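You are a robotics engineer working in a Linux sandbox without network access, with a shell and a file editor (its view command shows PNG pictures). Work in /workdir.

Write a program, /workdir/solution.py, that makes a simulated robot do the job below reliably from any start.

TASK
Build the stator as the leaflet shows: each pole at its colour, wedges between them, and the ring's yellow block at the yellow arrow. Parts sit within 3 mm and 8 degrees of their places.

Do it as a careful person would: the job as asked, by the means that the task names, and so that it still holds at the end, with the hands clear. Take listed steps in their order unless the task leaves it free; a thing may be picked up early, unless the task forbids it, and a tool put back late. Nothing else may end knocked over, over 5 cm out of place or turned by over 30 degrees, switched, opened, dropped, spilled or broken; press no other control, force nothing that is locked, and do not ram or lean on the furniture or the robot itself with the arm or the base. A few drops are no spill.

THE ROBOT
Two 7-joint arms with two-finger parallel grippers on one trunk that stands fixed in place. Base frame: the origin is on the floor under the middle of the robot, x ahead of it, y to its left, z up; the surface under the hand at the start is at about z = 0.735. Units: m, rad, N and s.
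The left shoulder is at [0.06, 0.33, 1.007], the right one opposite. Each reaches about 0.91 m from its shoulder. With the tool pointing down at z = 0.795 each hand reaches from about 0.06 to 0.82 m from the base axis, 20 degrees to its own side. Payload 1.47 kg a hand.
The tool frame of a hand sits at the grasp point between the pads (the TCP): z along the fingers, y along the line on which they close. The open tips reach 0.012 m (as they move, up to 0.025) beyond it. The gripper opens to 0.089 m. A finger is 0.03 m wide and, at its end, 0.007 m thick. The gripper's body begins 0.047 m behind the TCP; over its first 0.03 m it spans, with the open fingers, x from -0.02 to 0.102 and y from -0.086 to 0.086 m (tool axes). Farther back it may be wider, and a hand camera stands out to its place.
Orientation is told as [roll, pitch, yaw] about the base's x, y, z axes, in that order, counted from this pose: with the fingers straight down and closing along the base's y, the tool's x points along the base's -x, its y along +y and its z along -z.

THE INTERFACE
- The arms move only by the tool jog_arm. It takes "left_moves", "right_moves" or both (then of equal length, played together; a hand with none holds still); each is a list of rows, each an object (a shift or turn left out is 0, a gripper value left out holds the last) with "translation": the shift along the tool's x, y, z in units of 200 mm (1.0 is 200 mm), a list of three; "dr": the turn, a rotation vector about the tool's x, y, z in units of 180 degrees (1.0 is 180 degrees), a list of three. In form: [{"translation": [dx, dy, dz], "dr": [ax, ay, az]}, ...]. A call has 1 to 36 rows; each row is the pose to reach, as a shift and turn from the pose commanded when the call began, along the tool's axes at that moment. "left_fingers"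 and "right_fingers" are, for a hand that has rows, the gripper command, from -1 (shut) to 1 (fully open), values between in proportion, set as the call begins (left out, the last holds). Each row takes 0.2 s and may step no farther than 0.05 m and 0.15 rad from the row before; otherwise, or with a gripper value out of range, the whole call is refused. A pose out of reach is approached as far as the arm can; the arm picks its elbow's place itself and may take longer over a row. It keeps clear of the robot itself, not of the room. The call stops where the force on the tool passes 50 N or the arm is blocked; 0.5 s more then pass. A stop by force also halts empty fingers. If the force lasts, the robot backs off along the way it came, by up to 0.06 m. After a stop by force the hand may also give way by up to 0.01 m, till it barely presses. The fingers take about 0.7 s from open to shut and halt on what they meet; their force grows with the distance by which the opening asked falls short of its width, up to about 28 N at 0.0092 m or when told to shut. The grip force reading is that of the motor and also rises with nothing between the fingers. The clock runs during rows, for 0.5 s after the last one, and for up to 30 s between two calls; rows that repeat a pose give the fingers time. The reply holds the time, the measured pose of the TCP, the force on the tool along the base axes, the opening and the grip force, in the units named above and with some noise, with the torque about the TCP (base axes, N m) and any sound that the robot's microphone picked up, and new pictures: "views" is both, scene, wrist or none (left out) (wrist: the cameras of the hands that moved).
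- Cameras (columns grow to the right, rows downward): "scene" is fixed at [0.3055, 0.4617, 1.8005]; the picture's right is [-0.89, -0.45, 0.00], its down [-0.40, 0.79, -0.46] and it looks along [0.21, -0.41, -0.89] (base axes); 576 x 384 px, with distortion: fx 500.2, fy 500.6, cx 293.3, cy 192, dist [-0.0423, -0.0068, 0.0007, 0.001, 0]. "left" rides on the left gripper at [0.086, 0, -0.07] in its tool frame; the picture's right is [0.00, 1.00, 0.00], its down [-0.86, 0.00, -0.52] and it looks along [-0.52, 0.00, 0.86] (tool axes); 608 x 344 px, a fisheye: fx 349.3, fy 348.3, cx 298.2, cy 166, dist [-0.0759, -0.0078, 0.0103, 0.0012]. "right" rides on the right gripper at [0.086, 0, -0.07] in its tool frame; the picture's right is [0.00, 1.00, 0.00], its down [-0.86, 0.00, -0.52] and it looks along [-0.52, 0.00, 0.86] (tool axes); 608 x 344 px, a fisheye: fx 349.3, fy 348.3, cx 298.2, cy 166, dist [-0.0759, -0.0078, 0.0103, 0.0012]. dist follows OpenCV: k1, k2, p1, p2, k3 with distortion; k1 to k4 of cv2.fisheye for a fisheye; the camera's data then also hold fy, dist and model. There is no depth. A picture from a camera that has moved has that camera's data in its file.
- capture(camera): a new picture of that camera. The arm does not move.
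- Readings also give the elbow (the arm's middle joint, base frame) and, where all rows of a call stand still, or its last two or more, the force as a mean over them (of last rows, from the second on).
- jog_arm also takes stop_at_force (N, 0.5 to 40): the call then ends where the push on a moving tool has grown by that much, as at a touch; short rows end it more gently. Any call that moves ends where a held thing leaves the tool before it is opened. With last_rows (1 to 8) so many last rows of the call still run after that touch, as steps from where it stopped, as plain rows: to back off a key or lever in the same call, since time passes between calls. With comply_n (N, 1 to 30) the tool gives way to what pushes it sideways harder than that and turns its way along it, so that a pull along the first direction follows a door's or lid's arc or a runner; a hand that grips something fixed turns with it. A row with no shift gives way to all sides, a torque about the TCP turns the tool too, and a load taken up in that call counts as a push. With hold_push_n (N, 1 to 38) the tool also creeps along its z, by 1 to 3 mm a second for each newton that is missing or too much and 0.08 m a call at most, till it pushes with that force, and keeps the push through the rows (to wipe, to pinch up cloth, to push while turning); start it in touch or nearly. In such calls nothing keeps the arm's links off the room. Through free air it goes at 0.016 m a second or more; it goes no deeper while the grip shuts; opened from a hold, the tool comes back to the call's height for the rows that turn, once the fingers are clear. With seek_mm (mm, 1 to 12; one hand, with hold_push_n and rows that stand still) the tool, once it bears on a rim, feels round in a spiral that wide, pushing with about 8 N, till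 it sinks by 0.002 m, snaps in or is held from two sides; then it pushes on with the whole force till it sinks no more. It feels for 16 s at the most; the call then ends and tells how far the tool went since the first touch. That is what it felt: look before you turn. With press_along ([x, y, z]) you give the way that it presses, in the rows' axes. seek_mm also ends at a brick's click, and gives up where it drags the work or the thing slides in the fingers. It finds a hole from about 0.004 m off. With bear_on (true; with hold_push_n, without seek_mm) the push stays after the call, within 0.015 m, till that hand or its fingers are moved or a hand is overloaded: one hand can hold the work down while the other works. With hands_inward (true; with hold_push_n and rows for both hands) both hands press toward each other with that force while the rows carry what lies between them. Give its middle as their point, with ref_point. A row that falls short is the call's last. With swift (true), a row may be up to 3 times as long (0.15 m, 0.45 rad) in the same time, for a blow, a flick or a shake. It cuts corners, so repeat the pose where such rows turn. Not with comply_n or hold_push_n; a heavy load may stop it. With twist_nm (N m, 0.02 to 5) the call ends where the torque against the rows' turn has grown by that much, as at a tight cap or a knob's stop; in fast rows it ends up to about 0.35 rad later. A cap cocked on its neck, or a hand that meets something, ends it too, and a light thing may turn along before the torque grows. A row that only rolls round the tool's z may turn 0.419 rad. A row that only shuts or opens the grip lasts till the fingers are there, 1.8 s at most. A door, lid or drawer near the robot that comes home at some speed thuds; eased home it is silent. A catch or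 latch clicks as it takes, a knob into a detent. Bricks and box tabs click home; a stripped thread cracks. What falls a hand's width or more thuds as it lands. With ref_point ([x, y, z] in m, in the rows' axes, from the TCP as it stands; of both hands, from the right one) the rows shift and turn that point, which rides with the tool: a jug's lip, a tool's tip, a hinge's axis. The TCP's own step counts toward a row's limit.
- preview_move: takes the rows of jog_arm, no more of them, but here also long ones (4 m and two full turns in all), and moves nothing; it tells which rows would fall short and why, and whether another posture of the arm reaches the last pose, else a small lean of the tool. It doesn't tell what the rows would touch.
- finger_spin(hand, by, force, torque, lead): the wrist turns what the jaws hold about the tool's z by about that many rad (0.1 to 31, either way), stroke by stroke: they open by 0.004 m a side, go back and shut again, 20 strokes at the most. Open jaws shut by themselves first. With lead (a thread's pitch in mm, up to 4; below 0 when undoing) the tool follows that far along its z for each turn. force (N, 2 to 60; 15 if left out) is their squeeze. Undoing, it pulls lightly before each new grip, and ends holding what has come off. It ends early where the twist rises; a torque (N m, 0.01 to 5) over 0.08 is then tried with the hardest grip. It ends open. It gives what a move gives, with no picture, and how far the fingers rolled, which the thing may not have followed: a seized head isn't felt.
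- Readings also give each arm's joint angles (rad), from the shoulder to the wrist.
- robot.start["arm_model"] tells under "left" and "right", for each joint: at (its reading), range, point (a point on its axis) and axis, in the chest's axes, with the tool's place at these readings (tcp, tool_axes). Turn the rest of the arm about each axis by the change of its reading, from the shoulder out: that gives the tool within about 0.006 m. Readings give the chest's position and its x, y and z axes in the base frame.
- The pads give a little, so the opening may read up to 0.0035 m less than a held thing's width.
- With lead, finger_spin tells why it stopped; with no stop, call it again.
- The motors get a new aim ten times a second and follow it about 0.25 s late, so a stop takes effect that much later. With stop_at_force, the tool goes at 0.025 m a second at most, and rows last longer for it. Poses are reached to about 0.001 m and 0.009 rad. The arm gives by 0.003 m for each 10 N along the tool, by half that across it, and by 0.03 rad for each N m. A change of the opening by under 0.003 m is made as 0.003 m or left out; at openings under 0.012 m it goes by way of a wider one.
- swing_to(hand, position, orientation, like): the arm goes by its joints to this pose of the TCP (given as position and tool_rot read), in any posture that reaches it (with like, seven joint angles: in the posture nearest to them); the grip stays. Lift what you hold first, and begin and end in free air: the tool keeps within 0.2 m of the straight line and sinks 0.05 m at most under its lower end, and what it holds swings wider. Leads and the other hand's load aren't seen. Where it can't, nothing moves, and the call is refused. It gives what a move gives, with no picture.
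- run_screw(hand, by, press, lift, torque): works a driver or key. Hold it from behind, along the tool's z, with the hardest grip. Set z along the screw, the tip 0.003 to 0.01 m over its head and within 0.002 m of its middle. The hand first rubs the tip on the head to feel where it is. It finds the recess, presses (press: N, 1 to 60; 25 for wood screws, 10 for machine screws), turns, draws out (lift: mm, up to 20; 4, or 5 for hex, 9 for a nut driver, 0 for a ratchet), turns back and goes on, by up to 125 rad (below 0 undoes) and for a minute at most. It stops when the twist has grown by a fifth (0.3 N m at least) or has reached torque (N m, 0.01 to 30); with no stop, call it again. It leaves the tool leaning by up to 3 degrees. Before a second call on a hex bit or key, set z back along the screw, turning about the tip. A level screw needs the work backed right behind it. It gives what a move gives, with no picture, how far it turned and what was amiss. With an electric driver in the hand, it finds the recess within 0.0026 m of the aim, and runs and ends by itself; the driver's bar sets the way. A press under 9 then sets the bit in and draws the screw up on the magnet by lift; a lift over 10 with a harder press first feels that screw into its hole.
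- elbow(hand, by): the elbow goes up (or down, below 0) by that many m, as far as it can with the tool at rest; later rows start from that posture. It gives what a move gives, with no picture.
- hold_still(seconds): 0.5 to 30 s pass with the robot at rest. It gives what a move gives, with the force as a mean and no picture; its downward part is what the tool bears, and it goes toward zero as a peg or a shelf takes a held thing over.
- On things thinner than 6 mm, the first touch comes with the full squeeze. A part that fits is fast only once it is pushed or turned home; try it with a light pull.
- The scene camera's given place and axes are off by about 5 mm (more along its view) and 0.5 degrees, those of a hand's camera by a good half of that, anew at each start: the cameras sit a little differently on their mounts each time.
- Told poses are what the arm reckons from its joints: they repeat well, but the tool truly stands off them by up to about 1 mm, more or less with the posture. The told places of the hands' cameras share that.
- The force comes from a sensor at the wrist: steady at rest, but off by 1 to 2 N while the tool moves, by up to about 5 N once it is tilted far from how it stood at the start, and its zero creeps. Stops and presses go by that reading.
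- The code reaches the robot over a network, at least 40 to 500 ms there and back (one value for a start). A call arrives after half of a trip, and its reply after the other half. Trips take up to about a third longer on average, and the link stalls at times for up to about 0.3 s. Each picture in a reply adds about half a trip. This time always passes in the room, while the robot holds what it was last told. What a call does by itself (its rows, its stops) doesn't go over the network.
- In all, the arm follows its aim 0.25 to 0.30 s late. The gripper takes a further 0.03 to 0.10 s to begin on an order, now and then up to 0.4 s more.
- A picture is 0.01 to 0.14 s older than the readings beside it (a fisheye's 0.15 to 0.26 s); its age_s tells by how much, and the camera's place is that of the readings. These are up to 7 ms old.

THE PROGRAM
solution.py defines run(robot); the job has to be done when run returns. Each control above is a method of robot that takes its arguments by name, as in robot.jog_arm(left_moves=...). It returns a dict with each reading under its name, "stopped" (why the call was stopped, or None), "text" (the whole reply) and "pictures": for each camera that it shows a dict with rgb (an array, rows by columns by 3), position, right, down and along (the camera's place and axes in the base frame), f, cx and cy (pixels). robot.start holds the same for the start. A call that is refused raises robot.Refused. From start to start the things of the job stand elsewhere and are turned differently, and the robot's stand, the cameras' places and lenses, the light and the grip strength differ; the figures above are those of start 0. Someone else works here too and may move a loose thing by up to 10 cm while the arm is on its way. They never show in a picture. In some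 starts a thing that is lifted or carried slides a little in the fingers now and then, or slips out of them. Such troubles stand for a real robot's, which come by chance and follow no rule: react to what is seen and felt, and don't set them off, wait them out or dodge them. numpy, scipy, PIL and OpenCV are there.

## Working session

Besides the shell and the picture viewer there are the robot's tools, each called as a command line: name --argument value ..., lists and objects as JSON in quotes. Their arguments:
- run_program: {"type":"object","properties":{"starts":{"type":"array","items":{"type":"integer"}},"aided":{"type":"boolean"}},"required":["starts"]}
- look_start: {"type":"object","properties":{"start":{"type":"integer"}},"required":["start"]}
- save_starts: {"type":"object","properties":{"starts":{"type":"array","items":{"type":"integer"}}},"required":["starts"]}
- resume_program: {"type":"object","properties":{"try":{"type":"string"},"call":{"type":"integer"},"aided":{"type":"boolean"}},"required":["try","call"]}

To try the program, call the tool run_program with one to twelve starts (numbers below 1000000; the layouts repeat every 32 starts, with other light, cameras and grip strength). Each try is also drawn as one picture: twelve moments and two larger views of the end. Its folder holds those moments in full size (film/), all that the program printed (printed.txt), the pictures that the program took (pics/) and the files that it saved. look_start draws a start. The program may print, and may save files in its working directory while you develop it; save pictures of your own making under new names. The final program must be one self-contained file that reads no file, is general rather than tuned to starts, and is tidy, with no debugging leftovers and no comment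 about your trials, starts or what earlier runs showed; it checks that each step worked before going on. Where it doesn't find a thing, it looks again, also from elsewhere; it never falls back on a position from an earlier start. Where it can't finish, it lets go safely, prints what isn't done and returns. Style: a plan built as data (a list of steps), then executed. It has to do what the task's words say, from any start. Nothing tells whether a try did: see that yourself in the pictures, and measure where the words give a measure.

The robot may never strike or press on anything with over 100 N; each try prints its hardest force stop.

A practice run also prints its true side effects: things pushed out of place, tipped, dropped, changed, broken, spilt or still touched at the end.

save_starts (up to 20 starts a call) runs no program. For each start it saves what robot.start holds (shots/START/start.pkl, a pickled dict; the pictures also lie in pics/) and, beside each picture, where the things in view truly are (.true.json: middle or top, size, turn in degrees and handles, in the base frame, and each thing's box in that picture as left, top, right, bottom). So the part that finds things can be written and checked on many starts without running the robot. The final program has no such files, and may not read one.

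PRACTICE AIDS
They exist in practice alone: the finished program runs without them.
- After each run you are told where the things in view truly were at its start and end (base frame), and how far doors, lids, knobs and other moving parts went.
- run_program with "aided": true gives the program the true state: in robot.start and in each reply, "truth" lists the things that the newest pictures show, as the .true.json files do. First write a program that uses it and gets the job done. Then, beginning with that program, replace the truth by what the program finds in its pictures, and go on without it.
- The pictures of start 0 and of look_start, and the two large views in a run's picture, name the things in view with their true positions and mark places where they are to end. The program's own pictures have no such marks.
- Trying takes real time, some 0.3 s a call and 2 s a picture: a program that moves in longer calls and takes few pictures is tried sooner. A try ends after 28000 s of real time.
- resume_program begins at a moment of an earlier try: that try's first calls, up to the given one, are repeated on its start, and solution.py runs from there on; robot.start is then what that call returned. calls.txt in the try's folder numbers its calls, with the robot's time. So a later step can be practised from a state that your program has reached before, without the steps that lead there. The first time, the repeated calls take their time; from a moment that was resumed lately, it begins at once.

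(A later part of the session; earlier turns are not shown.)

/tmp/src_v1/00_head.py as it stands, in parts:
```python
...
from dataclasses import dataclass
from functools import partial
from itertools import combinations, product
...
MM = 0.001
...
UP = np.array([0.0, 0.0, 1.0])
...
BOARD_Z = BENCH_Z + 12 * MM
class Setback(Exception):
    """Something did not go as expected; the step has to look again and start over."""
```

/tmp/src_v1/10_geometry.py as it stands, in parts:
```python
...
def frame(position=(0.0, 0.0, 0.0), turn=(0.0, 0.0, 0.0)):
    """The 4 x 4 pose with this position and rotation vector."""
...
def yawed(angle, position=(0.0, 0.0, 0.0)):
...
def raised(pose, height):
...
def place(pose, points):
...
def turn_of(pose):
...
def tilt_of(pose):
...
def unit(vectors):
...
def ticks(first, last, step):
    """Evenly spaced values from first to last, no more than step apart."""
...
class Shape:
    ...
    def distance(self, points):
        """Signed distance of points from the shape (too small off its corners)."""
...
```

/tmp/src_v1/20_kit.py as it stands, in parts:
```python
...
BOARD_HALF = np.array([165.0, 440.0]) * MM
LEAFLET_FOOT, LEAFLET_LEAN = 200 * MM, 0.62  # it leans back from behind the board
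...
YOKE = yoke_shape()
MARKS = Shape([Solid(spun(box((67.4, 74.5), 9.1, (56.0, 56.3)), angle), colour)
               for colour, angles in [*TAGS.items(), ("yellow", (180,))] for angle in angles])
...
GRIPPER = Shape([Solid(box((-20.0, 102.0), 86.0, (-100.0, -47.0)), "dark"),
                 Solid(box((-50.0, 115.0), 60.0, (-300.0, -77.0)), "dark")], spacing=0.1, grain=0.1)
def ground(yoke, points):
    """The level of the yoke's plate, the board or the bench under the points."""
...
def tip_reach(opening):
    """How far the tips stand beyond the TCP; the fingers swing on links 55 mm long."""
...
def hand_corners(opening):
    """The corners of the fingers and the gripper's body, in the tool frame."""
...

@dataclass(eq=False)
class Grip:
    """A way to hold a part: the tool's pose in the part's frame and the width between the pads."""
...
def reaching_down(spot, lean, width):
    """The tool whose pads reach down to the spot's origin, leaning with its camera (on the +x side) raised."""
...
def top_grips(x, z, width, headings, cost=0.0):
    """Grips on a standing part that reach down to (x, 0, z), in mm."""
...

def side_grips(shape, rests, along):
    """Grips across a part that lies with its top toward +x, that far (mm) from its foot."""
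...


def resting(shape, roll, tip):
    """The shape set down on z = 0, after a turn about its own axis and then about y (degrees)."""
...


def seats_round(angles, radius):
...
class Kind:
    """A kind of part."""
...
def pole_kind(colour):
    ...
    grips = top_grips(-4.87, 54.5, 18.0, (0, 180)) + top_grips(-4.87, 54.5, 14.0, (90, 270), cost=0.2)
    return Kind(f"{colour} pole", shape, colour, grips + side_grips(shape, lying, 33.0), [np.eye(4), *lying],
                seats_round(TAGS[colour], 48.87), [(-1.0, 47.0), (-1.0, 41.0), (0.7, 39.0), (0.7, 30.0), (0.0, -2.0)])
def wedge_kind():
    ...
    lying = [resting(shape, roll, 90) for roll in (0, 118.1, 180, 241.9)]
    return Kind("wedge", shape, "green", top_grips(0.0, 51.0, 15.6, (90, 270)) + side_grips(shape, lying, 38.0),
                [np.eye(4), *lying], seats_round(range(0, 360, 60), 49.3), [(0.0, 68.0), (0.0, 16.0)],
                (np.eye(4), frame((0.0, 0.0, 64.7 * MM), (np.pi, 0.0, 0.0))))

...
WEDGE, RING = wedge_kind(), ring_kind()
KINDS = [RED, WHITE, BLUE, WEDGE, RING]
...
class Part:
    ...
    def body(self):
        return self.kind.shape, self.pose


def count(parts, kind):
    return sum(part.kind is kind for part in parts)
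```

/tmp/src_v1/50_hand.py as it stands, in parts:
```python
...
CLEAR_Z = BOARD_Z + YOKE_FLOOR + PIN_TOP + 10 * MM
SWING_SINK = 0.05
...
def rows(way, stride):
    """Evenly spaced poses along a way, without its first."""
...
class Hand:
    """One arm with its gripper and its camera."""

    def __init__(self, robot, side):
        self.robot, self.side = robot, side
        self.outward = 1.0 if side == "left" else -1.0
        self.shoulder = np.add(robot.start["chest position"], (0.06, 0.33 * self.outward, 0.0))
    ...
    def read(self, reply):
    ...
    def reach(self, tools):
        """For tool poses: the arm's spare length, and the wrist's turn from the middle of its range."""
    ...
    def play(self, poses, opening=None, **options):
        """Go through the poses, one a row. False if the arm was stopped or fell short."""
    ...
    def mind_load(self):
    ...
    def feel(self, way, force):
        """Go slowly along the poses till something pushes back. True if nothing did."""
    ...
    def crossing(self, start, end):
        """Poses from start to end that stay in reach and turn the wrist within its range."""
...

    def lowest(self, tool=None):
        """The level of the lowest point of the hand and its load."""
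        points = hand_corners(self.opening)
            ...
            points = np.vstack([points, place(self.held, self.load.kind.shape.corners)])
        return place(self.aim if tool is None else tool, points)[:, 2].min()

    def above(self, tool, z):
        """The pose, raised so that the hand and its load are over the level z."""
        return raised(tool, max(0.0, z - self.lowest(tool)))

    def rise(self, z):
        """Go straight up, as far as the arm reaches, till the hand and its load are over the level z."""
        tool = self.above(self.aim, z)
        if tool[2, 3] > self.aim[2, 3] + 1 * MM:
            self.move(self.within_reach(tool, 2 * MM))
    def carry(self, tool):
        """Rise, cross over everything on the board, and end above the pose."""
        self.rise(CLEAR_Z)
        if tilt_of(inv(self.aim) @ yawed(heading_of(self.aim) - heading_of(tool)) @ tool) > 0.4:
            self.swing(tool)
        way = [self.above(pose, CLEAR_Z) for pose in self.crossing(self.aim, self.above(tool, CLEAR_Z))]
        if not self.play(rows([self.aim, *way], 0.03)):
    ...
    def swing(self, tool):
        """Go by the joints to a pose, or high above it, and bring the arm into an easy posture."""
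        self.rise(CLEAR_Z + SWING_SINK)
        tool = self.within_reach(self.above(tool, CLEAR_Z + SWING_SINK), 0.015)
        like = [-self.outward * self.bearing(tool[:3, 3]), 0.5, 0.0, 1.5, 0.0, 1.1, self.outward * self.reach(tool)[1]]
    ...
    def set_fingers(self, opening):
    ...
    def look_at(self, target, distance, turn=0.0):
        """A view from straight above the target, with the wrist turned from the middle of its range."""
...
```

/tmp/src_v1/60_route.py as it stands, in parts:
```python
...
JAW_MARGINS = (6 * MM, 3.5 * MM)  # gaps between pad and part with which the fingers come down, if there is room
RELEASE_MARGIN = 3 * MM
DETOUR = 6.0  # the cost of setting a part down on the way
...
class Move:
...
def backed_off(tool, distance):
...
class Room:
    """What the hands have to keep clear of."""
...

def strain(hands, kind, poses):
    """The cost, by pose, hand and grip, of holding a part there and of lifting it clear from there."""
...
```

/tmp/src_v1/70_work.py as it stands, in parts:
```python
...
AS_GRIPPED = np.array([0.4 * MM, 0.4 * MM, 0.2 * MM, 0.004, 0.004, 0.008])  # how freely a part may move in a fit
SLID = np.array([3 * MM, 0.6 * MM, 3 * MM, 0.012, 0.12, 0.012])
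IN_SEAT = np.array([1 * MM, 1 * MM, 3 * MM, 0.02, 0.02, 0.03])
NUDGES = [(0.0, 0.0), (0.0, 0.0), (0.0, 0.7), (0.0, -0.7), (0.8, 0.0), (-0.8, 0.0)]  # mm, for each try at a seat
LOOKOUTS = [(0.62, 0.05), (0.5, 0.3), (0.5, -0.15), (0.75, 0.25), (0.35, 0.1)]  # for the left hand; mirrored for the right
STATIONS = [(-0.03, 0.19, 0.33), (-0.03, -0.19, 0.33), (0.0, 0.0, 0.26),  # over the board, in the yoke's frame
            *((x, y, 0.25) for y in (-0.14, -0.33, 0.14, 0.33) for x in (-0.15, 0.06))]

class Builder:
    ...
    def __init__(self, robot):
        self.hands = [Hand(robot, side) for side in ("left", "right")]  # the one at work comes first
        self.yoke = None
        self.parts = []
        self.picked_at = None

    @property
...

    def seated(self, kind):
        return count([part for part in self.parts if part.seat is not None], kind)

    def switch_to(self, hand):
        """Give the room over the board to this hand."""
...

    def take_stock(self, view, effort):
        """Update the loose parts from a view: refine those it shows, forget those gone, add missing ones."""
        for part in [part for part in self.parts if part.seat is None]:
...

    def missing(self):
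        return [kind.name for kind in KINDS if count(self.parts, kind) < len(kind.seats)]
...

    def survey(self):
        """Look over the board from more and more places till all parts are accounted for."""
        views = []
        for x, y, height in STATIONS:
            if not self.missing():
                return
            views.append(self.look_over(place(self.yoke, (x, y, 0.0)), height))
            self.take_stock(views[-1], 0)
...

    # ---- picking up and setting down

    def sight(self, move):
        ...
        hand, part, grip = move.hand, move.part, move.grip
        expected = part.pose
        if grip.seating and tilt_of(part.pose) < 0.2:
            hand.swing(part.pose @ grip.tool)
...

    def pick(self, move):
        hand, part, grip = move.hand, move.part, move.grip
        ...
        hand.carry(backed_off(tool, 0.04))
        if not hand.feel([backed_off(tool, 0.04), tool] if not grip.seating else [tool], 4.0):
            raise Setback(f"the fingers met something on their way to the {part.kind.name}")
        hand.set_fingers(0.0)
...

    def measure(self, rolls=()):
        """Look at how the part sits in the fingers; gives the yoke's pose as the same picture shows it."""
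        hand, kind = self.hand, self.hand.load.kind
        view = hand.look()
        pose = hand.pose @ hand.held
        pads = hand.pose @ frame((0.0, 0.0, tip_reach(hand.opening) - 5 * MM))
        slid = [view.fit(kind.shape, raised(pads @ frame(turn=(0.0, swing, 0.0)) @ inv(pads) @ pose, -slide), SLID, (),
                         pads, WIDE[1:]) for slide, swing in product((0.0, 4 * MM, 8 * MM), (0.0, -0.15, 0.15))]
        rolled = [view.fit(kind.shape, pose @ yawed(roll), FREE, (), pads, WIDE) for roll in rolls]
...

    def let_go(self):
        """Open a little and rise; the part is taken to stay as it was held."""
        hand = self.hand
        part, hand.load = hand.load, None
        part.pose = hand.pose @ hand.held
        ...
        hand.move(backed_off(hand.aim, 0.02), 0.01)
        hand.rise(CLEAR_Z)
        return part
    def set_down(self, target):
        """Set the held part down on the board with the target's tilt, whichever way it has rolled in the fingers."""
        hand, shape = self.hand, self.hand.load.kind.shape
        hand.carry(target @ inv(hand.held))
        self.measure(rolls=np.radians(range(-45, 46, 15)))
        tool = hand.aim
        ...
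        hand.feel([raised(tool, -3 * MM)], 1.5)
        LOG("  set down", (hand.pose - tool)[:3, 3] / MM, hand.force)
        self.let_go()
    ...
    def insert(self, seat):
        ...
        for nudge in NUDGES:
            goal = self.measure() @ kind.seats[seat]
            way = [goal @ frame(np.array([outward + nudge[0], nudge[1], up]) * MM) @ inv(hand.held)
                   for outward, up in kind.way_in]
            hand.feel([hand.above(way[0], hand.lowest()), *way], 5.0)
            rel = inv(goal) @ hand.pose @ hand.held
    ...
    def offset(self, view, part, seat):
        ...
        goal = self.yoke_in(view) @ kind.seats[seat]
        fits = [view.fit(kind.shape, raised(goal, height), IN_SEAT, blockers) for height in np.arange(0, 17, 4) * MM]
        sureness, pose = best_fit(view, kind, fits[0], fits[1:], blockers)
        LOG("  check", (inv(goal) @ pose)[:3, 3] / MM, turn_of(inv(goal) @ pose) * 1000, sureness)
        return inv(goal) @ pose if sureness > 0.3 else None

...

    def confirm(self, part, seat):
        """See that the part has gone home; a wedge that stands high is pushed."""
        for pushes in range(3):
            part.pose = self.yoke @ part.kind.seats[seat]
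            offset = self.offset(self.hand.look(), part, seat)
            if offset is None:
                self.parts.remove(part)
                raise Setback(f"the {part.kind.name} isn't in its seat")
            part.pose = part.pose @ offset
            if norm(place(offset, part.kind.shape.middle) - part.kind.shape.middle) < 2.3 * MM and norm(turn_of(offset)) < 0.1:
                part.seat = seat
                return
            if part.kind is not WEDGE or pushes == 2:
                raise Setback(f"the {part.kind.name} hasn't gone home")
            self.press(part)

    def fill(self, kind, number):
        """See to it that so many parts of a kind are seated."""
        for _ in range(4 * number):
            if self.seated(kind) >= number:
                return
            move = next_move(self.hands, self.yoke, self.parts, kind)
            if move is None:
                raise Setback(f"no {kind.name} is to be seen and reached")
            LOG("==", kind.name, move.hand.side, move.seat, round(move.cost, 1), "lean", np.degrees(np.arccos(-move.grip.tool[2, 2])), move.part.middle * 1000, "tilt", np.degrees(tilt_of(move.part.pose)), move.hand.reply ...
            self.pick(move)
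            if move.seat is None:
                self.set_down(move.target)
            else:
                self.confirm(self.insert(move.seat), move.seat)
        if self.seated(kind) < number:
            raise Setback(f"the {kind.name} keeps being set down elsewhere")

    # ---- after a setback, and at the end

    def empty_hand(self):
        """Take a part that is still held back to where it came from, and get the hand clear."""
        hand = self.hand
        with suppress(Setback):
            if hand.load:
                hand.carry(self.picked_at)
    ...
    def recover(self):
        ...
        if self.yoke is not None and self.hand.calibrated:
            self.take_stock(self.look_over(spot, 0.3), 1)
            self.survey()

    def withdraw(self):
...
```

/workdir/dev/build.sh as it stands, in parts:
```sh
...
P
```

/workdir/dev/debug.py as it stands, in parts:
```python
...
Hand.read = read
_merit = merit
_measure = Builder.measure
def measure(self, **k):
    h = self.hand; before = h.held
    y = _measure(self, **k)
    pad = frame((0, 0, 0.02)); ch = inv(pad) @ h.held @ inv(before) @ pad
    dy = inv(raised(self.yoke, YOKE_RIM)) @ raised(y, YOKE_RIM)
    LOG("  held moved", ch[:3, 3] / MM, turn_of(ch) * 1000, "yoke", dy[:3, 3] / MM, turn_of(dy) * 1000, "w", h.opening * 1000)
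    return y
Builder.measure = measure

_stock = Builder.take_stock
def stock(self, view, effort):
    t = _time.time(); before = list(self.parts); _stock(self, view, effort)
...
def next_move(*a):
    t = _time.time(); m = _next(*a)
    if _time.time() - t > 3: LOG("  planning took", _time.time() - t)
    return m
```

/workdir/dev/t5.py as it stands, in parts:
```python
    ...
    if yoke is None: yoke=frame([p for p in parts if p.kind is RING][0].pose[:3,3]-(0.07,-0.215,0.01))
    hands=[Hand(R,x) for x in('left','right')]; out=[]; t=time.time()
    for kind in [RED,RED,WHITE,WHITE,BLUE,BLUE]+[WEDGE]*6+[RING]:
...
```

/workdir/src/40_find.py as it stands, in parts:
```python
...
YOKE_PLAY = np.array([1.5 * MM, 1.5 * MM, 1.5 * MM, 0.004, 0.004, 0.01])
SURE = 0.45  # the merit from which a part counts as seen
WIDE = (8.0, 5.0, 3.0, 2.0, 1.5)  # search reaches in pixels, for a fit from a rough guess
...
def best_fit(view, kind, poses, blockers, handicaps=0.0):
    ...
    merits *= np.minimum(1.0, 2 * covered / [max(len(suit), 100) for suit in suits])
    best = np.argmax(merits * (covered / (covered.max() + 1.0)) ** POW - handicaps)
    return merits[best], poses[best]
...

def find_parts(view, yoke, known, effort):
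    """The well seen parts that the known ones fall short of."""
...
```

```bash
cd /workdir && df -h . | tail -1; du -sh runs/011_start1 && python3 - <<'E'
p='src/20_kit.py'; s=open(p).read()
a=s.index('def side_grips'); b=s.index('def resting')
s=s[:a]+'''def cross_grips(shape, pose, level, along, depth, stances, cost):
    """Grips on a part that lies or leans at this pose, with the fingers' tips over the level.

    They reach down by depth past its axis, that share along its length. Each stance is a heading, counted from
    the way to the part's top, and a lean, in degrees.
    """
    spot = place(pose, shape.middle * (1, 1, 2 * along))
    spot[2] = max(spot[2] - depth, level + 1.5 * MM)
    grips = []
    for heading, lean in np.radians(stances):
        over = yawed(np.arctan2(pose[1, 2], pose[0, 2]) + heading, spot)
        _, y, z = place(inv(over) @ pose, shape.skin).T
        first, last = y[z > 0.5 * MM].min(initial=1.0), y[z > 0.5 * MM].max(initial=-1.0)
        if 10 * MM < last - first < 80 * MM:
            tool = inv(pose) @ reaching_down(over @ frame((0.0, (first + last) / 2, 0.0)), lean, last - first)
            if GRIPPER.distance(place(inv(tool), shape.corners)).min() > 3 * MM:
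                grips.append(Grip(tool, last - first, cost + lean ** 2, False))
    return grips


def righting_grips(shape, rests, along):
    """Grips with which a lying part can be stood up, or be brought to where it can."""
    return [grip for rest in rests for grip in cross_grips(shape, rest, 0.0, along, 0.03, ACROSS, 1.0)]


def rescue_grips(shape, pose, level):
    """More grips for a fallen part, the later ones less sure, in case its surroundings leave little room."""
    grips = cross_grips(shape, pose, level, 0.5, 0.015, [(90, 0), (270, 0), (90, 25), (270, 25)], 3.0)
    for (cost, along), (more, depth) in product(enumerate((0.5, 0.7, 0.25, 0.9, 0.05)), enumerate((0.015, 0.003))):
        grips += cross_grips(shape, pose, level, along, depth, [*ACROSS, (0, 30), (180, 30)], 1.2 + cost + 2 * more)
    return grips


'''+s[b:]
s=s.replace('''@dataclass(eq=False)
class Grip:''','''ACROSS = [(0, 0), (180, 0), (0, -30), (0, -15), (180, 50), (180, 60)]  # stances for cross_grips


@dataclass(eq=False)
class Grip:''')
s=s.replace("grips + side_grips(shape, lying, 33.0)","grips + righting_grips(shape, lying, 0.44)")
s=s.replace('''    return Kind("wedge", shape, "green", top_grips(0.0, 51.0, 15.6, (90, 270)) + side_grips(shape, lying, 38.0),
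                [np.eye(4), *lying], seats_round(range(0, 360, 60), 49.3), [(0.0, 68.0), (0.0, 16.0)],
''','''    grips = top_grips(0.0, 51.0, 15.6, (90, 270)) + top_grips(0.0, 55.0, 15.6, (90, 270), cost=3.0)
    return Kind("wedge", shape, "green", grips + righting_grips(shape, lying, 0.59), [np.eye(4), *lying],
                seats_round(range(0, 360, 60), 49.3), [(0.0, 68.0), (0.0, 16.0)],
''')
s=s.replace('''        return self.kind.shape, self.pose

''','''        return self.kind.shape, self.pose

    @property
    def corners(self):
        return place(self.pose, self.kind.shape.corners)

''')
open(p,'w').write(s)

p='src/40_find.py'; s=open(p).read()
s=s.replace("SURE = 0.45  # the merit from which a part counts as seen","SURE, LIKELY = 0.58, 0.4  # the merits from which a part counts as seen: at once, or if nothing fits better")
s=s.replace('''merits * (covered / (covered.max() + 1.0)) ** POW - handicaps)''','''merits * covered / (covered.max() + 1.0) - handicaps)''').replace("POW=1\n","")
a=s.index('def find_parts')
s=s[:a]+'''def guesses_at(view, classes, yoke, kind, pixel, effort):
    """Rough poses of a part whose colour shows at the pixel."""
    spot = view.on_level(pixel, BOARD_Z + 0.03)
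    x, y, _ = place(inv(yoke), spot)
    if x > LEAFLET_FOOT or np.any(np.abs((x, y)) > BOARD_HALF + 0.08 * effort) or unit(view.eye - spot)[2] < 0.68:
        return []
    rests = [raised(rest, ground(yoke, spot)) for rest in attitudes(kind, effort)]
    entering = [raised(yoke @ seat, height) for seat in kind.seats for height in ticks(0.0, 0.06 * (effort == 1), 0.01)]
    return [*colour_matches(view, classes, kind, rests, pixel)[:8 * (1 + effort)],
            *(pose for pose in entering if norm(view.project(place(pose, kind.telling)) - pixel) < 15)]


def find_parts(view, yoke, known, effort, doubtful=()):
    """The well seen parts that the known ones fall short of; doubtful are (merit, part) pairs to fall back on."""
    found, doubtful = [], list(doubtful)
    classes = view.classes.copy()
    for shape, pose in [(MARKS, yoke), *(part.body for part in known)]:
        explain(view, classes, shape, pose)

    def wanted(kind):
        return count(known + found, kind) < len(kind.seats)

    def accept(part):
        found.append(part)
        explain(view, classes, *part.body)

    least = 40 * (MM * view.focus[0] / (view.eye[2] - BOARD_Z)) ** 2
    for level, kind in product(range(effort + 1), KINDS):
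        untried = classes == CLASSES.index(kind.colour)
        while wanted(kind) and (patches := blobs(untried & (classes != UNKNOWN), least)):
            patch = patches[0]
            pixel = patch[norm(patch - patch.mean(0), axis=1).argmin()]
            blockers = [(YOKE, yoke), *(part.body for part in known + found)]
            sureness, pose = refine(view, kind, guesses_at(view, classes, yoke, kind, pixel, level), blockers)
            if DEBUG: print(level,kind.name,pixel,len(patch),round(sureness,2))
            if sureness > LIKELY and well_seen(view, Part(kind, pose), blockers[:1]):
                if sureness > SURE:
                    accept(Part(kind, pose))
                else:
                    doubtful.append((sureness, Part(kind, pose)))
            if classes[pixel[1], pixel[0]] != UNKNOWN:
                untried[patch[:, 1], patch[:, 0]] = False
    for sureness, part in sorted(doubtful, key=lambda pair: -pair[0]):
        own = (view.paint(*part.body) > 0) & (view.classes == CLASSES.index(part.kind.colour))
        if sureness > LIKELY and wanted(part.kind) and np.sum(classes[own] != UNKNOWN) > 0.4 * own.sum():
            accept(part)
    return found
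DEBUG=0
'''
open(p,'w').write(s)

p='src/50_hand.py'; s=open(p).read()
s=s.replace('''    def __init__(self, robot, side):
        self.robot, self.side = robot, side
''','''    def __init__(self, robot, side, parts):
        self.robot, self.side, self.parts = robot, side, parts
''')
s=s.replace('''    def above(self, tool, z):
        """The pose, raised so that the hand and its load are over the level z."""
        return raised(tool, max(0.0, z - self.lowest(tool)))

    def rise(self, z):
        """Go straight up, as far as the arm reaches, till the hand and its load are over the level z."""
        tool = self.above(self.aim, z)
''','''    def above(self, tool, extra=0.0):
        """The pose, raised so that the hand and its load clear everything on the board, and by extra more."""
        level = max([CLEAR_Z, *(part.corners[:, 2].max() + 8 * MM for part in self.parts)])
        return raised(tool, max(0.0, level + extra - self.lowest(tool)))

    def rise(self, extra=0.0):
        """Go straight up, as far as the arm reaches, till the hand and its load are clear."""
        tool = self.above(self.aim, extra)
''')
s=s.replace("self.rise(CLEAR_Z)","self.rise()").replace("self.rise(CLEAR_Z + SWING_SINK)","self.rise(SWING_SINK)")
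s=s.replace("self.above(tool, CLEAR_Z + SWING_SINK)","self.above(tool, SWING_SINK)").replace("self.above(pose, CLEAR_Z)","self.above(pose)").replace("self.above(tool, CLEAR_Z)","self.above(tool)")
s=s.replace('''    def lowest(self, tool=None):
        """The level of the lowest point of the hand and its load."""''','''    def lowest(self, tool):
        """The level of the lowest point of the hand and its load."""''').replace("place(self.aim if tool is None else tool, points)","place(tool, points)")
open(p,'w').write(s)

p='src/60_route.py'; s=open(p).read()
a=s.index('def strain')
s=s[:a]+'''def strain(hands, shape, grips, poses):
    """The cost, by pose, hand and grip, of holding a part there and of lifting it clear from there."""
    heights = poses[:, 2, :].T
    lowest = (shape.corners @ heights[:3]).min(0) + heights[3]
    tools = poses[:, None] @ np.array([grip.tool for grip in grips])
    corners = np.array([place(grip.tool, hand_corners(grip.width)) for grip in grips])
    sound = np.array([(points @ heights[:3]).min(0) + heights[3] > lowest - 1 * MM for points in corners]).T
    sound &= (tools[..., 2, 2] < -0.4) & (abs(tools[..., 2, 1]) < 0.6)
    lifted = tools.copy()
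    lifted[..., 2, 3] += np.maximum(CLEAR_Z - lowest, 10 * MM)[:, None]
    costs = []
    for hand in hands:
        spare, wrist = hand.reach(lifted)
        wrist = np.maximum(abs(wrist), abs(hand.reach(tools)[1]))
        cost = (np.maximum(0.0, 0.05 - spare) / 0.017) ** 2 + 2 * np.maximum(0.0, wrist - 2.0) ** 2 + abs(spare - 0.2)
        costs.append(np.where(sound & (spare > 5 * MM) & (spare < 0.3) & (wrist < 2.7), cost, np.inf))
    return np.stack(costs, axis=1) + [grip.cost for grip in grips] + 4 * tools[:, None, :, 2, 1] ** 2


class Router:
    """The ways in which one loose part can be picked up and brought to a seat."""

    def __init__(self, hands, yoke, parts, part):
        self.hands, self.part, self.kind = hands, part, part.kind
        self.room = Room(yoke, [other for other in parts if other is not part])
        part.pose = min((part.pose @ twin for twin in self.kind.twins), key=lambda pose: pose[:3, 2] @ (1.0, 0.0, -3.0))
        grips = self.kind.grips
        if tilt_of(part.pose) > 0.3:
            level = max(part.corners[:, 2].min(), ground(yoke, part.middle))
            grips = grips + rescue_grips(self.kind.shape, part.pose, level)
        costs = strain(hands, self.kind.shape, grips, part.pose[None])[0]
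        usable = [index for index, grip in enumerate(grips)
                  if np.isfinite(costs[:, index]).any() and self.room.opening_for(part.pose, grip)]
        usable = sorted(usable, key=lambda index: costs[:, index].min())[:30]
        self.grips, self.pick = [grips[index] for index in usable], costs[:, usable]

    def seating(self, grips, goal):
        """The cost, by hand and grip, of putting the part into the yoke."""
        fitting = [grip.seating and self.room.admits(goal @ grip.tool, grip.width + 2 * RELEASE_MARGIN) for grip in grips]
        return np.where(fitting, strain(self.hands, self.kind.shape, grips, goal[None])[0], np.inf)

    @cached_property
    def stops(self):
        """Poses on the board, what a stay there costs, and the costs of leaving and of fetching the part there."""
        poses, stay = self.room.stops(self.kind)
        return poses, stay, *(strain(self.hands, self.kind.shape, grips, poses) for grips in (self.grips, self.kind.grips))

    def by_stop(self, put):
        """The best move to a stop from which the part gets on, or None; put is the cost of its last leg."""
        poses, stay, leave, fetch = self.stops
        onward = stay + (fetch + put).min(axis=(1, 2))
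        again = (fetch + onward[:, None, None]).min(0)
        onward = np.minimum(onward, stay + (fetch + again).min(axis=(1, 2)))
        total = self.pick + leave + np.minimum(onward, stay + 100.0)[:, None, None]
        for stop, hand, grip in zip(*np.unravel_index(np.argsort(total, axis=None)[:200], total.shape)):
            move = Move(total[stop, hand, grip], self.hands[hand], self.part, self.grips[grip], poses[stop])
            if np.isfinite(move.cost) and self.room.opening_for(move.target, move.grip):
                return move
        return None

    def to_seat(self, seat):
        """The cheapest first move on the way to the seat, or None."""
        if not self.grips:
            return None
        goal = self.room.yoke @ raised(self.kind.seats[seat], self.kind.release)
        total = self.pick + self.seating(self.grips, goal)
        hand, grip = np.unravel_index(total.argmin(), total.shape)
        moves = [Move(total.min(), self.hands[hand], self.part, self.grips[grip], goal, seat)]
        if total.min() > DETOUR:
            moves.append(self.by_stop(self.seating(self.kind.grips, goal)))
        return min((move for move in moves if move and move.cost < 100.0), key=lambda move: move.cost, default=None)

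    def aside(self):
        """The cheapest move to an open place on the board, or None."""
        return self.by_stop(np.where([grip.seating for grip in self.kind.grips], 0.0, np.inf)) if self.grips else None


def free_seats(parts, kind):
    return sorted(set(range(len(kind.seats))) - {part.seat for part in parts if part.kind is kind})


def next_move(hands, yoke, parts, kind):
    """The move to go on with for a kind of part, or None.

    What has fallen on the yoke is cleared away first. Then the loose parts are shared out among the free seats;
    where none can be gripped, a neighbour has to make room.
    """
    loose = [part for part in parts if part.seat is None]
    strays = [part for part in loose if norm((part.middle - yoke[:3, 3])[:2]) < 80 * MM]
    routers = [] if strays else [Router(hands, yoke, parts, part) for part in loose if part.kind is kind]
    options = [[router.to_seat(seat) for seat in free_seats(parts, kind)] for router in routers]
    if options:
        pairs = zip(*linear_sum_assignment([[move.cost if move else 1e3 for move in row] for row in options]))
        if moves := [options[row][column] for row, column in pairs if options[row][column]]:
            return min(moves, key=lambda move: move.cost + (move.hand is not hands[0]))
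    gaps = {part: min((norm(part.middle - router.part.middle) for router in routers), default=1.0) for part in loose}
    for part in strays or sorted((part for part in loose if 0.0 < gaps[part] < 0.08), key=gaps.get):
        if move := Router(hands, yoke, parts, part).aside():
            return move
    return None
'''
open(p,'w').write(s)
p='src/00_head.py'; s=open(p).read()
s=s.replace("from functools import partial","from functools import cached_property, partial")
open(p,'w').write(s)
E
sed -i "s/hands=\[Hand(R,x) for/hands=[Hand(R,x,parts) for/" dev/t5.py; export OMP_NUM_THREADS=1 OPENBLAS_NUM_THREADS=1; python3 dev/t5.py 0 6 16 23
```

```text
/dev/vda        252G  2.0G   80G   3% /
58M	runs/011_start1
0 [0.6  0.05] l0 l10 l0 l0 l0 l0 l0 l0 l0 r0 r0 r0 r0 15
6 [ 0.7 -0.1] r20 l40 l30 l20* r30 r30 l20 r0 r0 r20 r20 r30 r40(23) r0 16
16 [ 0.7  -0.05] l20 l40(22) l20 l30 l20 l0* r30 r0 r20 r20 r20 l30 r40(17) r10 16
23 [ 0.65 -0.1 ] r0 r40 l20 l40 l10 l0* r10 r0 r0 r0 r0 r20 r20 r0 17
```

```bash
cd /workdir && python3 - <<'E'
p='src/70_work.py'; s=open(p).read()
def rep(a,b,n=1):
    global s
    assert s.count(a)>=1,a
    s=s.replace(a,b)
def cut(a,b,new):
    global s
    i=s.index(a); j=s.index(b,i); s=s[:i]+new+s[j:]
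rep('''        self.hands = [Hand(robot, side) for side in ("left", "right")]  # the one at work comes first
        self.yoke = None
        self.parts = []
''','''        self.yoke = None
        self.parts = []  # all known parts that are not in the fingers
        self.hands = [Hand(robot, side, self.parts) for side in ("left", "right")]  # the one at work comes first
''')
cut('    def seated(self','    def switch_to','''    def loose(self):
        return [part for part in self.parts if part.seat is None]

''')
cut('    def take_stock','    def missing','''    def take_stock(self, view, effort, aimed_at=None):
        """Update the loose parts from a view: refine those it shows, forget those gone, add missing ones."""
        doubtful = []
        for part in self.loose():
            if part is aimed_at or well_seen(view, part, self.blockers(part)):
                sureness, part.pose = refine(view, part.kind, [part.pose], self.blockers(part))
                if part is aimed_at: LOG("  sight", sureness)
                if sureness < SURE:
                    self.parts.remove(part)
                    doubtful.append((sureness, part))
        self.parts += find_parts(view, self.yoke, self.parts, effort, doubtful)

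''')
cut('    def survey','    # ---- picking','''    def survey(self):
        """Look over the board from more and more places till all parts are accounted for."""
        for x, y, height, effort in STATIONS:
            if self.missing():
                self.take_stock(self.look_over(place(self.yoke, (x, y, 0.0)), height), effort)

''')
rep('''STATIONS = [(-0.03, 0.19, 0.33), (-0.03, -0.19, 0.33), (0.0, 0.0, 0.26),  # over the board, in the yoke's frame
            *((x, y, 0.25) for y in (-0.14, -0.33, 0.14, 0.33) for x in (-0.15, 0.06))]''',
'''STATIONS = [(-0.03, 0.19, 0.33, 1), (-0.03, -0.19, 0.33, 1), (0.0, 0.0, 0.26, 2),  # in the yoke's frame, and effort
            *((x, y, 0.25, 2) for y in (-0.14, -0.33, 0.14, 0.33) for x in (-0.15, 0.06))]''')
cut('        expected = part.pose\n','    def pick','''        if tilt_of(part.pose) < 0.2 and grip.seating:
            hand.swing(part.pose @ grip.tool)
            self.take_stock(hand.look(grip.width + 2 * JAW_MARGINS[0]), 1, part)
        else:
            self.take_stock(hand.look_at(part.middle, 0.2), 2, part)
        if part not in self.parts:
            raise Setback(f"the {part.kind.name} isn't where it was thought to be")

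''')
rep('''        if not hand.feel([backed_off(tool, 0.04), tool] if not grip.seating else [tool], 4.0):
''','''        hand.feel([tool] if grip.seating else [backed_off(tool, 0.04), tool], 4.0)
        if norm((hand.pose - tool)[:3, 3]) > 3 * MM:
''')
cut('    def measure','    def let_go','''    def measure(self, view, rolls=()):
        """Take from a view how the part sits in the fingers. False if it doesn't show that."""
        hand, shape = self.hand, self.hand.load.kind.shape
        pose = hand.pose @ hand.held
        pads = hand.pose @ frame((0.0, 0.0, tip_reach(hand.opening) - 5 * MM))
        fits = [(0.0, view.fit(shape, pose, AS_GRIPPED, (), pads))]
        for slide, swing in product((0.0, 4 * MM, 8 * MM), (0.0, -0.15, 0.15)):
            guess = raised(pads @ frame(turn=(0.0, swing, 0.0)) @ inv(pads) @ pose, -slide)
            fits.append((0.08 + 0.5 * abs(swing), view.fit(shape, guess, SLID, (), pads, WIDE[1:])))
        fits += [(0.08, view.fit(shape, pose @ yawed(roll), FREE, (), pads, WIDE)) for roll in rolls]
        handicaps, poses = zip(*fits)
        sureness, pose = best_fit(view, hand.load.kind, poses, (), handicaps)
        LOG("  in hand", sureness)
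        if sureness > FAINT:
            hand.held = inv(hand.pose) @ pose
        return sureness > FAINT

''')
rep("SLID = np.array([3 * MM, 0.6 * MM, 3 * MM, 0.012, 0.12, 0.012])","SLID = np.array([3 * MM, 0.6 * MM, 3 * MM, 0.012, 0.06, 0.012])")
rep("NUDGES =","FAINT = 0.3  # the merit that will do for a part that is known to be there\nNUDGES =")
rep("hand.rise(CLEAR_Z)","hand.rise()")
cut("        self.measure(rolls=","        LOG(\"  set down\"",'''        seen = self.measure(hand.look(), rolls=np.radians(range(-45, 46, 15)))
        tool = hand.aim
        if tilt_of(target) < 0.1:
            upright = Rotation.align_vectors([UP], [(tool @ hand.held)[:3, 2]])[0].as_rotvec()
            tool = frame(tool[:3, 3], upright) @ frame(-tool[:3, 3]) @ tool
        tool = raised(tool, self.yoke[2, 3] - hand.lowest(tool))
        hand.move(raised(tool, 15 * MM if seen else 40 * MM), 0.02)
        hand.feel([raised(tool, -3 * MM if seen else -15 * MM)], 1.5)
''')
rep("        hand, shape = self.hand, self.hand.load.kind.shape\n        hand.carry(target","        hand = self.hand\n        hand.carry(target")
rep('''            goal = self.measure() @ kind.seats[seat]
''','''            view = hand.look()
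            if not self.measure(view):
                raise Setback(f"the {kind.name} doesn't sit in the fingers as it should")
            goal = self.yoke_in(view, [(kind.shape, hand.pose @ hand.held)]) @ kind.seats[seat]
''')
rep("hand.feel([hand.above(way[0], hand.lowest()), *way], 5.0)","hand.feel([raised(way[0], max(0.0, hand.aim[2, 3] - way[0][2, 3])), *way], 5.0)")
cut("        fits = [view.fit(kind.shape, raised(goal, height)","        LOG(\"  check\"",'''        heights = ticks(0.0, max(16 * MM, part.pose[2, 3] - goal[2, 3] + 8 * MM), 4 * MM)
        fits = [view.fit(kind.shape, raised(goal, height), IN_SEAT, blockers) for height in heights]
        sureness, pose = best_fit(view, kind, fits, blockers, 0.08 * (heights > 0.0))
''')
rep("if sureness > 0.3 else None","if sureness > FAINT else None")
cut("    def confirm","    # ---- after a setback",'''    def confirm(self, part, seat):
        """See that the part has gone home; a wedge that stands high is pushed."""
        middle = part.kind.shape.middle
        for pushes in range(3):
            offset = self.offset(self.hand.look(), part, seat)
            if offset is None:
                self.parts.remove(part)
                raise Setback(f"the {part.kind.name} isn't in its seat")
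            part.pose = self.yoke @ part.kind.seats[seat] @ offset
            if norm(place(offset, middle) - middle) < 2.3 * MM and norm(turn_of(offset)) < 0.1:
                part.seat = seat
                return
            if part.kind is not WEDGE or pushes == 2:
                raise Setback(f"the {part.kind.name} hasn't gone home")
            self.press(part)

    def settle(self, part):
        """Take a closer look at a loose part that seems to have fallen into a seat of its own."""
        kind, grips = part.kind, [grip for grip in part.kind.grips if grip.seating]
        for seat, twin in product(free_seats(self.parts, kind), kind.twins):
            goal = self.yoke @ kind.seats[seat]
            offset = inv(goal) @ part.pose @ twin
            if norm(offset[:2, 3]) < 8 * MM and offset[2, 3] < 0.045 and norm(turn_of(offset)) < 0.25:
                costs = strain(self.hands, kind.shape, grips, goal[None])[0]
                hand, grip = np.unravel_index(costs.argmin(), costs.shape)
                part.pose = goal @ offset
                self.switch_to(self.hands[hand])
                self.hand.swing(goal @ grips[grip].tool)
                self.hand.carry(self.hand.above(goal @ grips[grip].tool))
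                self.hand.set_fingers(grips[grip].width + 2 * RELEASE_MARGIN)
                with suppress(Setback):
                    self.confirm(part, seat)
                return

    def fill(self, kind, number):
        """See to it that so many parts of a kind are seated."""
        for _ in range(MOVES):
            if len(kind.seats) - len(free_seats(self.parts, kind)) >= number:
                return
            move = next_move(self.hands, self.yoke, self.parts, kind)
            if move is None:
                raise Setback(f"no {kind.name} is to be seen and reached")
            LOG("==", move.part.kind.name, move.hand.side, move.seat, round(move.cost, 1), "lean", np.degrees(np.arccos(-(move.part.pose @ move.grip.tool)[2, 2])), move.part.middle * 1000, "tilt", np.degrees(tilt_of(move.part.pose)), "gripcost", move.grip.cost, "->", move.target[:3, 3] * 1000, round(np.degrees(tilt_of(move.target))))
            self.pick(move)
            if move.seat is None:
                self.set_down(move.target)
            else:
                self.confirm(self.insert(move.seat), move.seat)
        raise Setback(f"the {kind.name} keeps being set down elsewhere")

''')
rep("FAINT =","MOVES = 6  # picks in a row for one step\nFAINT =")
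rep('''            self.take_stock(self.look_over(spot, 0.3), 1)
            self.survey()
''','''            self.take_stock(self.look_over(spot, 0.3), 2)
            self.survey()
            for part in self.loose():
                self.settle(part)
''')
open(p,'w').write(s)

p='dev/debug.py'; s=open(p).read()
cut("_merit = merit","_stock = ",'''_measure = Builder.measure
def measure(self, view, **k):
    h = self.hand; before = h.held
    ok = _measure(self, view, **k)
    pad = frame((0, 0, 0.02)); ch = inv(pad) @ h.held @ inv(before) @ pad
    LOG("  held moved", ch[:3, 3] / MM, turn_of(ch) * 1000, "w", h.opening * 1000)
    return ok
Builder.measure = measure

''')
rep("def stock(self, view, effort):","def stock(self, view, effort, *a):")
rep("_stock(self, view, effort)\n","_stock(self, view, effort, *a)\n    if a and self.parts == before and not self.missing(): return\n")
rep("_time.time() - t > 3","_time.time() - t > 8")
open(p,'w').write(s)
E
cat > dev/stress.py <<'E'
_rng = [None]; _dropped = set(); DROP = 0.5
_insert = Builder.insert
def insert(self, seat):
    h = self.hand; kind = h.load.kind
    if _rng[0] is None: _rng[0] = np.random.default_rng(int(np.asarray(h.robot.start["pictures"]["scene"]["rgb"], np.int64).sum()) + SEED)
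    rng = _rng[0]; key = (kind.name, len(free_seats(self.parts, kind)))
    if key not in _dropped:
        _dropped.add(key)
        if rng.random() < (0.9 if kind is RING else DROP):
            tool = self.yoke @ kind.seats[seat] @ inv(h.held)
            h.rise()
            way = rows([h.aim, *[h.above(p) for p in h.crossing(h.aim, h.above(tool))]], 0.03)
            way = way + [way[-1]] * 8
            k = int(rng.integers(1, len(way) - 6))
            LOG("  FORCED DROP at row", k, "of", len(way) - 8)
            h.play(way[:k]); load, h.load = h.load, None
            h.play(way[k:k + 4], h.opening + 8 * MM); h.set_fingers(0.0); h.load = load
            h.mind_load()
    return _insert(self, seat)
Builder.insert = insert
SEED = 0
E
cat > dev/t9.py <<'E'
# in-hand measure on saved views
exec(open('/workdir/dev/show.py').read().split("if __name__")[0])
np.set_printoptions(precision=1,suppress=True)
for run in sys.argv[1:]:
    for f in sorted(glob.glob(f'/workdir/runs/{run}/v*.pkl')):
        n=f.split('/v')[-1][:3]; v,tool,d,parts,kind=load(run,n)
        if not kind: continue
        class H: pose=tool; held=d['held']; opening=d[f.split('_')[-1][:-4]+'_opening']; load=Part(kind,None)
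        b=Builder.__new__(Builder); b.hands=[H]; out=[]
        LOG=lambda *a: out.append(round(a[1],2))
        b.measure(v); pad=frame((0,0,.02)); ch=inv(pad)@H.held@inv(d['held'])@pad
        print(run,n,kind.name,out,ch[:3,3]/MM,turn_of(ch)*1000)
E
export OMP_NUM_THREADS=1 OPENBLAS_NUM_THREADS=1; python3 dev/t9.py 010_start0 011_start1 | sed 's/np.float64//' | cut -c5-; python3 dev/t3.py mid | cut -c1-110
```

```text
start0 008 red pole [(0.65)] [ 0.1 -0.  -0. ] [-0.9  0.3 -0.9]
start0 009 red pole [(0.7)] [ 1.1 -0.   3. ] [-2.5 -8.4 -0.4]
start0 012 red pole [(0.8)] [-0.9 -0.   3.6] [ 2.5 -6.6  0.2]
start0 015 white pole [(0.6)] [-0.  -0.1 -1. ] [ 8.5 -1.9 -3.7]
start0 018 white pole [(0.59)] [-0.1 -0.1 -0. ] [ 1.1  0.3 -2.1]
start0 021 white pole [(0.56)] [ 0.6 -0.1  0.1] [ 0.6 -2.  -0.9]
start0 026 white pole [(0.65)] [ 0.5 -0.1 -1.2] [-5.8  2.7  0.9]
start1 011 red pole [(0.67)] [ 0.   0.1 -0.1] [-1.3  1.1  0.9]
start1 016 red pole [(0.66)] [0.3 0.1 0. ] [-0.2  0.7 -0.5]
start1 019 white pole [(0.58)] [-0.1  0.1 -0. ] [-1.5  0.5  0.9]
start1 022 white pole [(0.78)] [-1.  -0.1  5. ] [-2.5 -3.3 -1.5]
start1 025 blue pole [(0.74)] [-0.2 -0.  -0.1] [-1.  18.1  1.2]
start1 028 blue pole [(0.7)] [ 0.1 -0.   0. ] [-0.1  0.6  0.9]
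start1 031 wedge [(0.75)] [ 0.8 -0.3 -1.3] [-1.2  5.9  1.5]
start1 036 wedge [(0.77)] [ 0.6 -0.1 -1.2] [-2.4 -0.7  0.7]
start1 039 wedge [(0.78)] [-0.  -0.1 -0. ] [-0.6  1.4  1.7]
start1 042 wedge [(0.68)] [ 0. -0.  0.] [ 0.   0.9 -0.2]
start1 045 wedge [(0.66)] [0.2 0.  0. ] [-0.6  0.2 -1.3]
start1 048 wedge [(0.78)] [ 0.1 -0.1  1.1] [-1.9 -5.7 -3.1]
start1 049 wedge [(0.67)] [ 1.1  0.  -1.7] [  4.9 172.1   0.4]
start1 050 wedge [(0.7)] [ 1.2 -0.  -1.7] [  6.2 171.3  -0.2]
start1 051 wedge [(0.67)] [-0.   0.1 -0. ] [-0.1  0.1  0.6]
start1 052 wedge [(0.66)] [ 0.4 -0.1 -1.2] [  8.6 178.7   1.9]
start1 053 wedge [(0.67)] [ 0.9 -0.1 -1.5] [  9.4 174.9   2.8]
start1 056 wedge [(0.7)] [ 0.6 -0.1 -0.6] [  2.5 202.5   4.3]
start1 059 ring [(0.7)] [-0.1  0.  -0. ] [ 0.5 -0.3 -0.1]
start1 left mid 6 [ 1.5  0.7 -6.4] [] miss ['wedge', 'wedge'] 1.7
start1 right mid 7 [ 1.6  2.9 -5.7] [] miss [] 3.0
start10 left mid 6 [ 1.3  0.8 -6.4] [] miss ['wedge', 'wedge'] 1.7
start10 right mid 7 [ 1.2  1.1 -6. ] [] miss [] 3.1
start13 left mid 6 [ 2.8  0.4 -6. ] [] miss ['wedge'] 1.7
start13 right mid 7 [ 1.4  2.2 -5.7] [] miss [] 2.6
start16 left mid 6 [ 1.2  0.3 -6.4] [] miss ['wedge', 'wedge'] 1.6
start16 right mid 7 [ 1.5  3.7 -5.5] [] miss [] 2.7
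start2 left mid 6 [ 1.3  0.8 -5.9] [] miss ['wedge', 'wedge'] 1.6
start2 right mid 7 [ 0.5  3.8 -5.6] [] miss [] 2.3
start3 left mid 6 [ 1.4  0.9 -5.9] [] miss ['wedge', 'wedge'] 1.8
start3 right mid 7 [ 2.   0.7 -7.3] [] miss [] 2.8
start4 left mid 6 [ 1.   0.8 -6.1] [] miss ['wedge', 'wedge'] 1.5
start5 left mid 6 [ 0.9  0.5 -6.4] [] miss ['wedge', 'wedge'] 1.5
start5 right mid 7 [ 1.   2.2 -5.8] [] miss [] 2.9
start6 left mid 6 [ 1.1  0.5 -6.1] [] miss ['wedge', 'wedge'] 1.5
start7 left mid 6 [ 0.9  0.6 -6.7] [] miss ['wedge', 'wedge'] 1.6
start7 right mid 8 [ 1.1  1.2 -5.6] [] miss [] 2.7
```

```bash
cd /workdir && dev/build.sh dev/debug.py dev/stress.py && python3 -m pyflakes solution.py 2>&1 | head
```

```text
python3.13: No module named pyflakes
```

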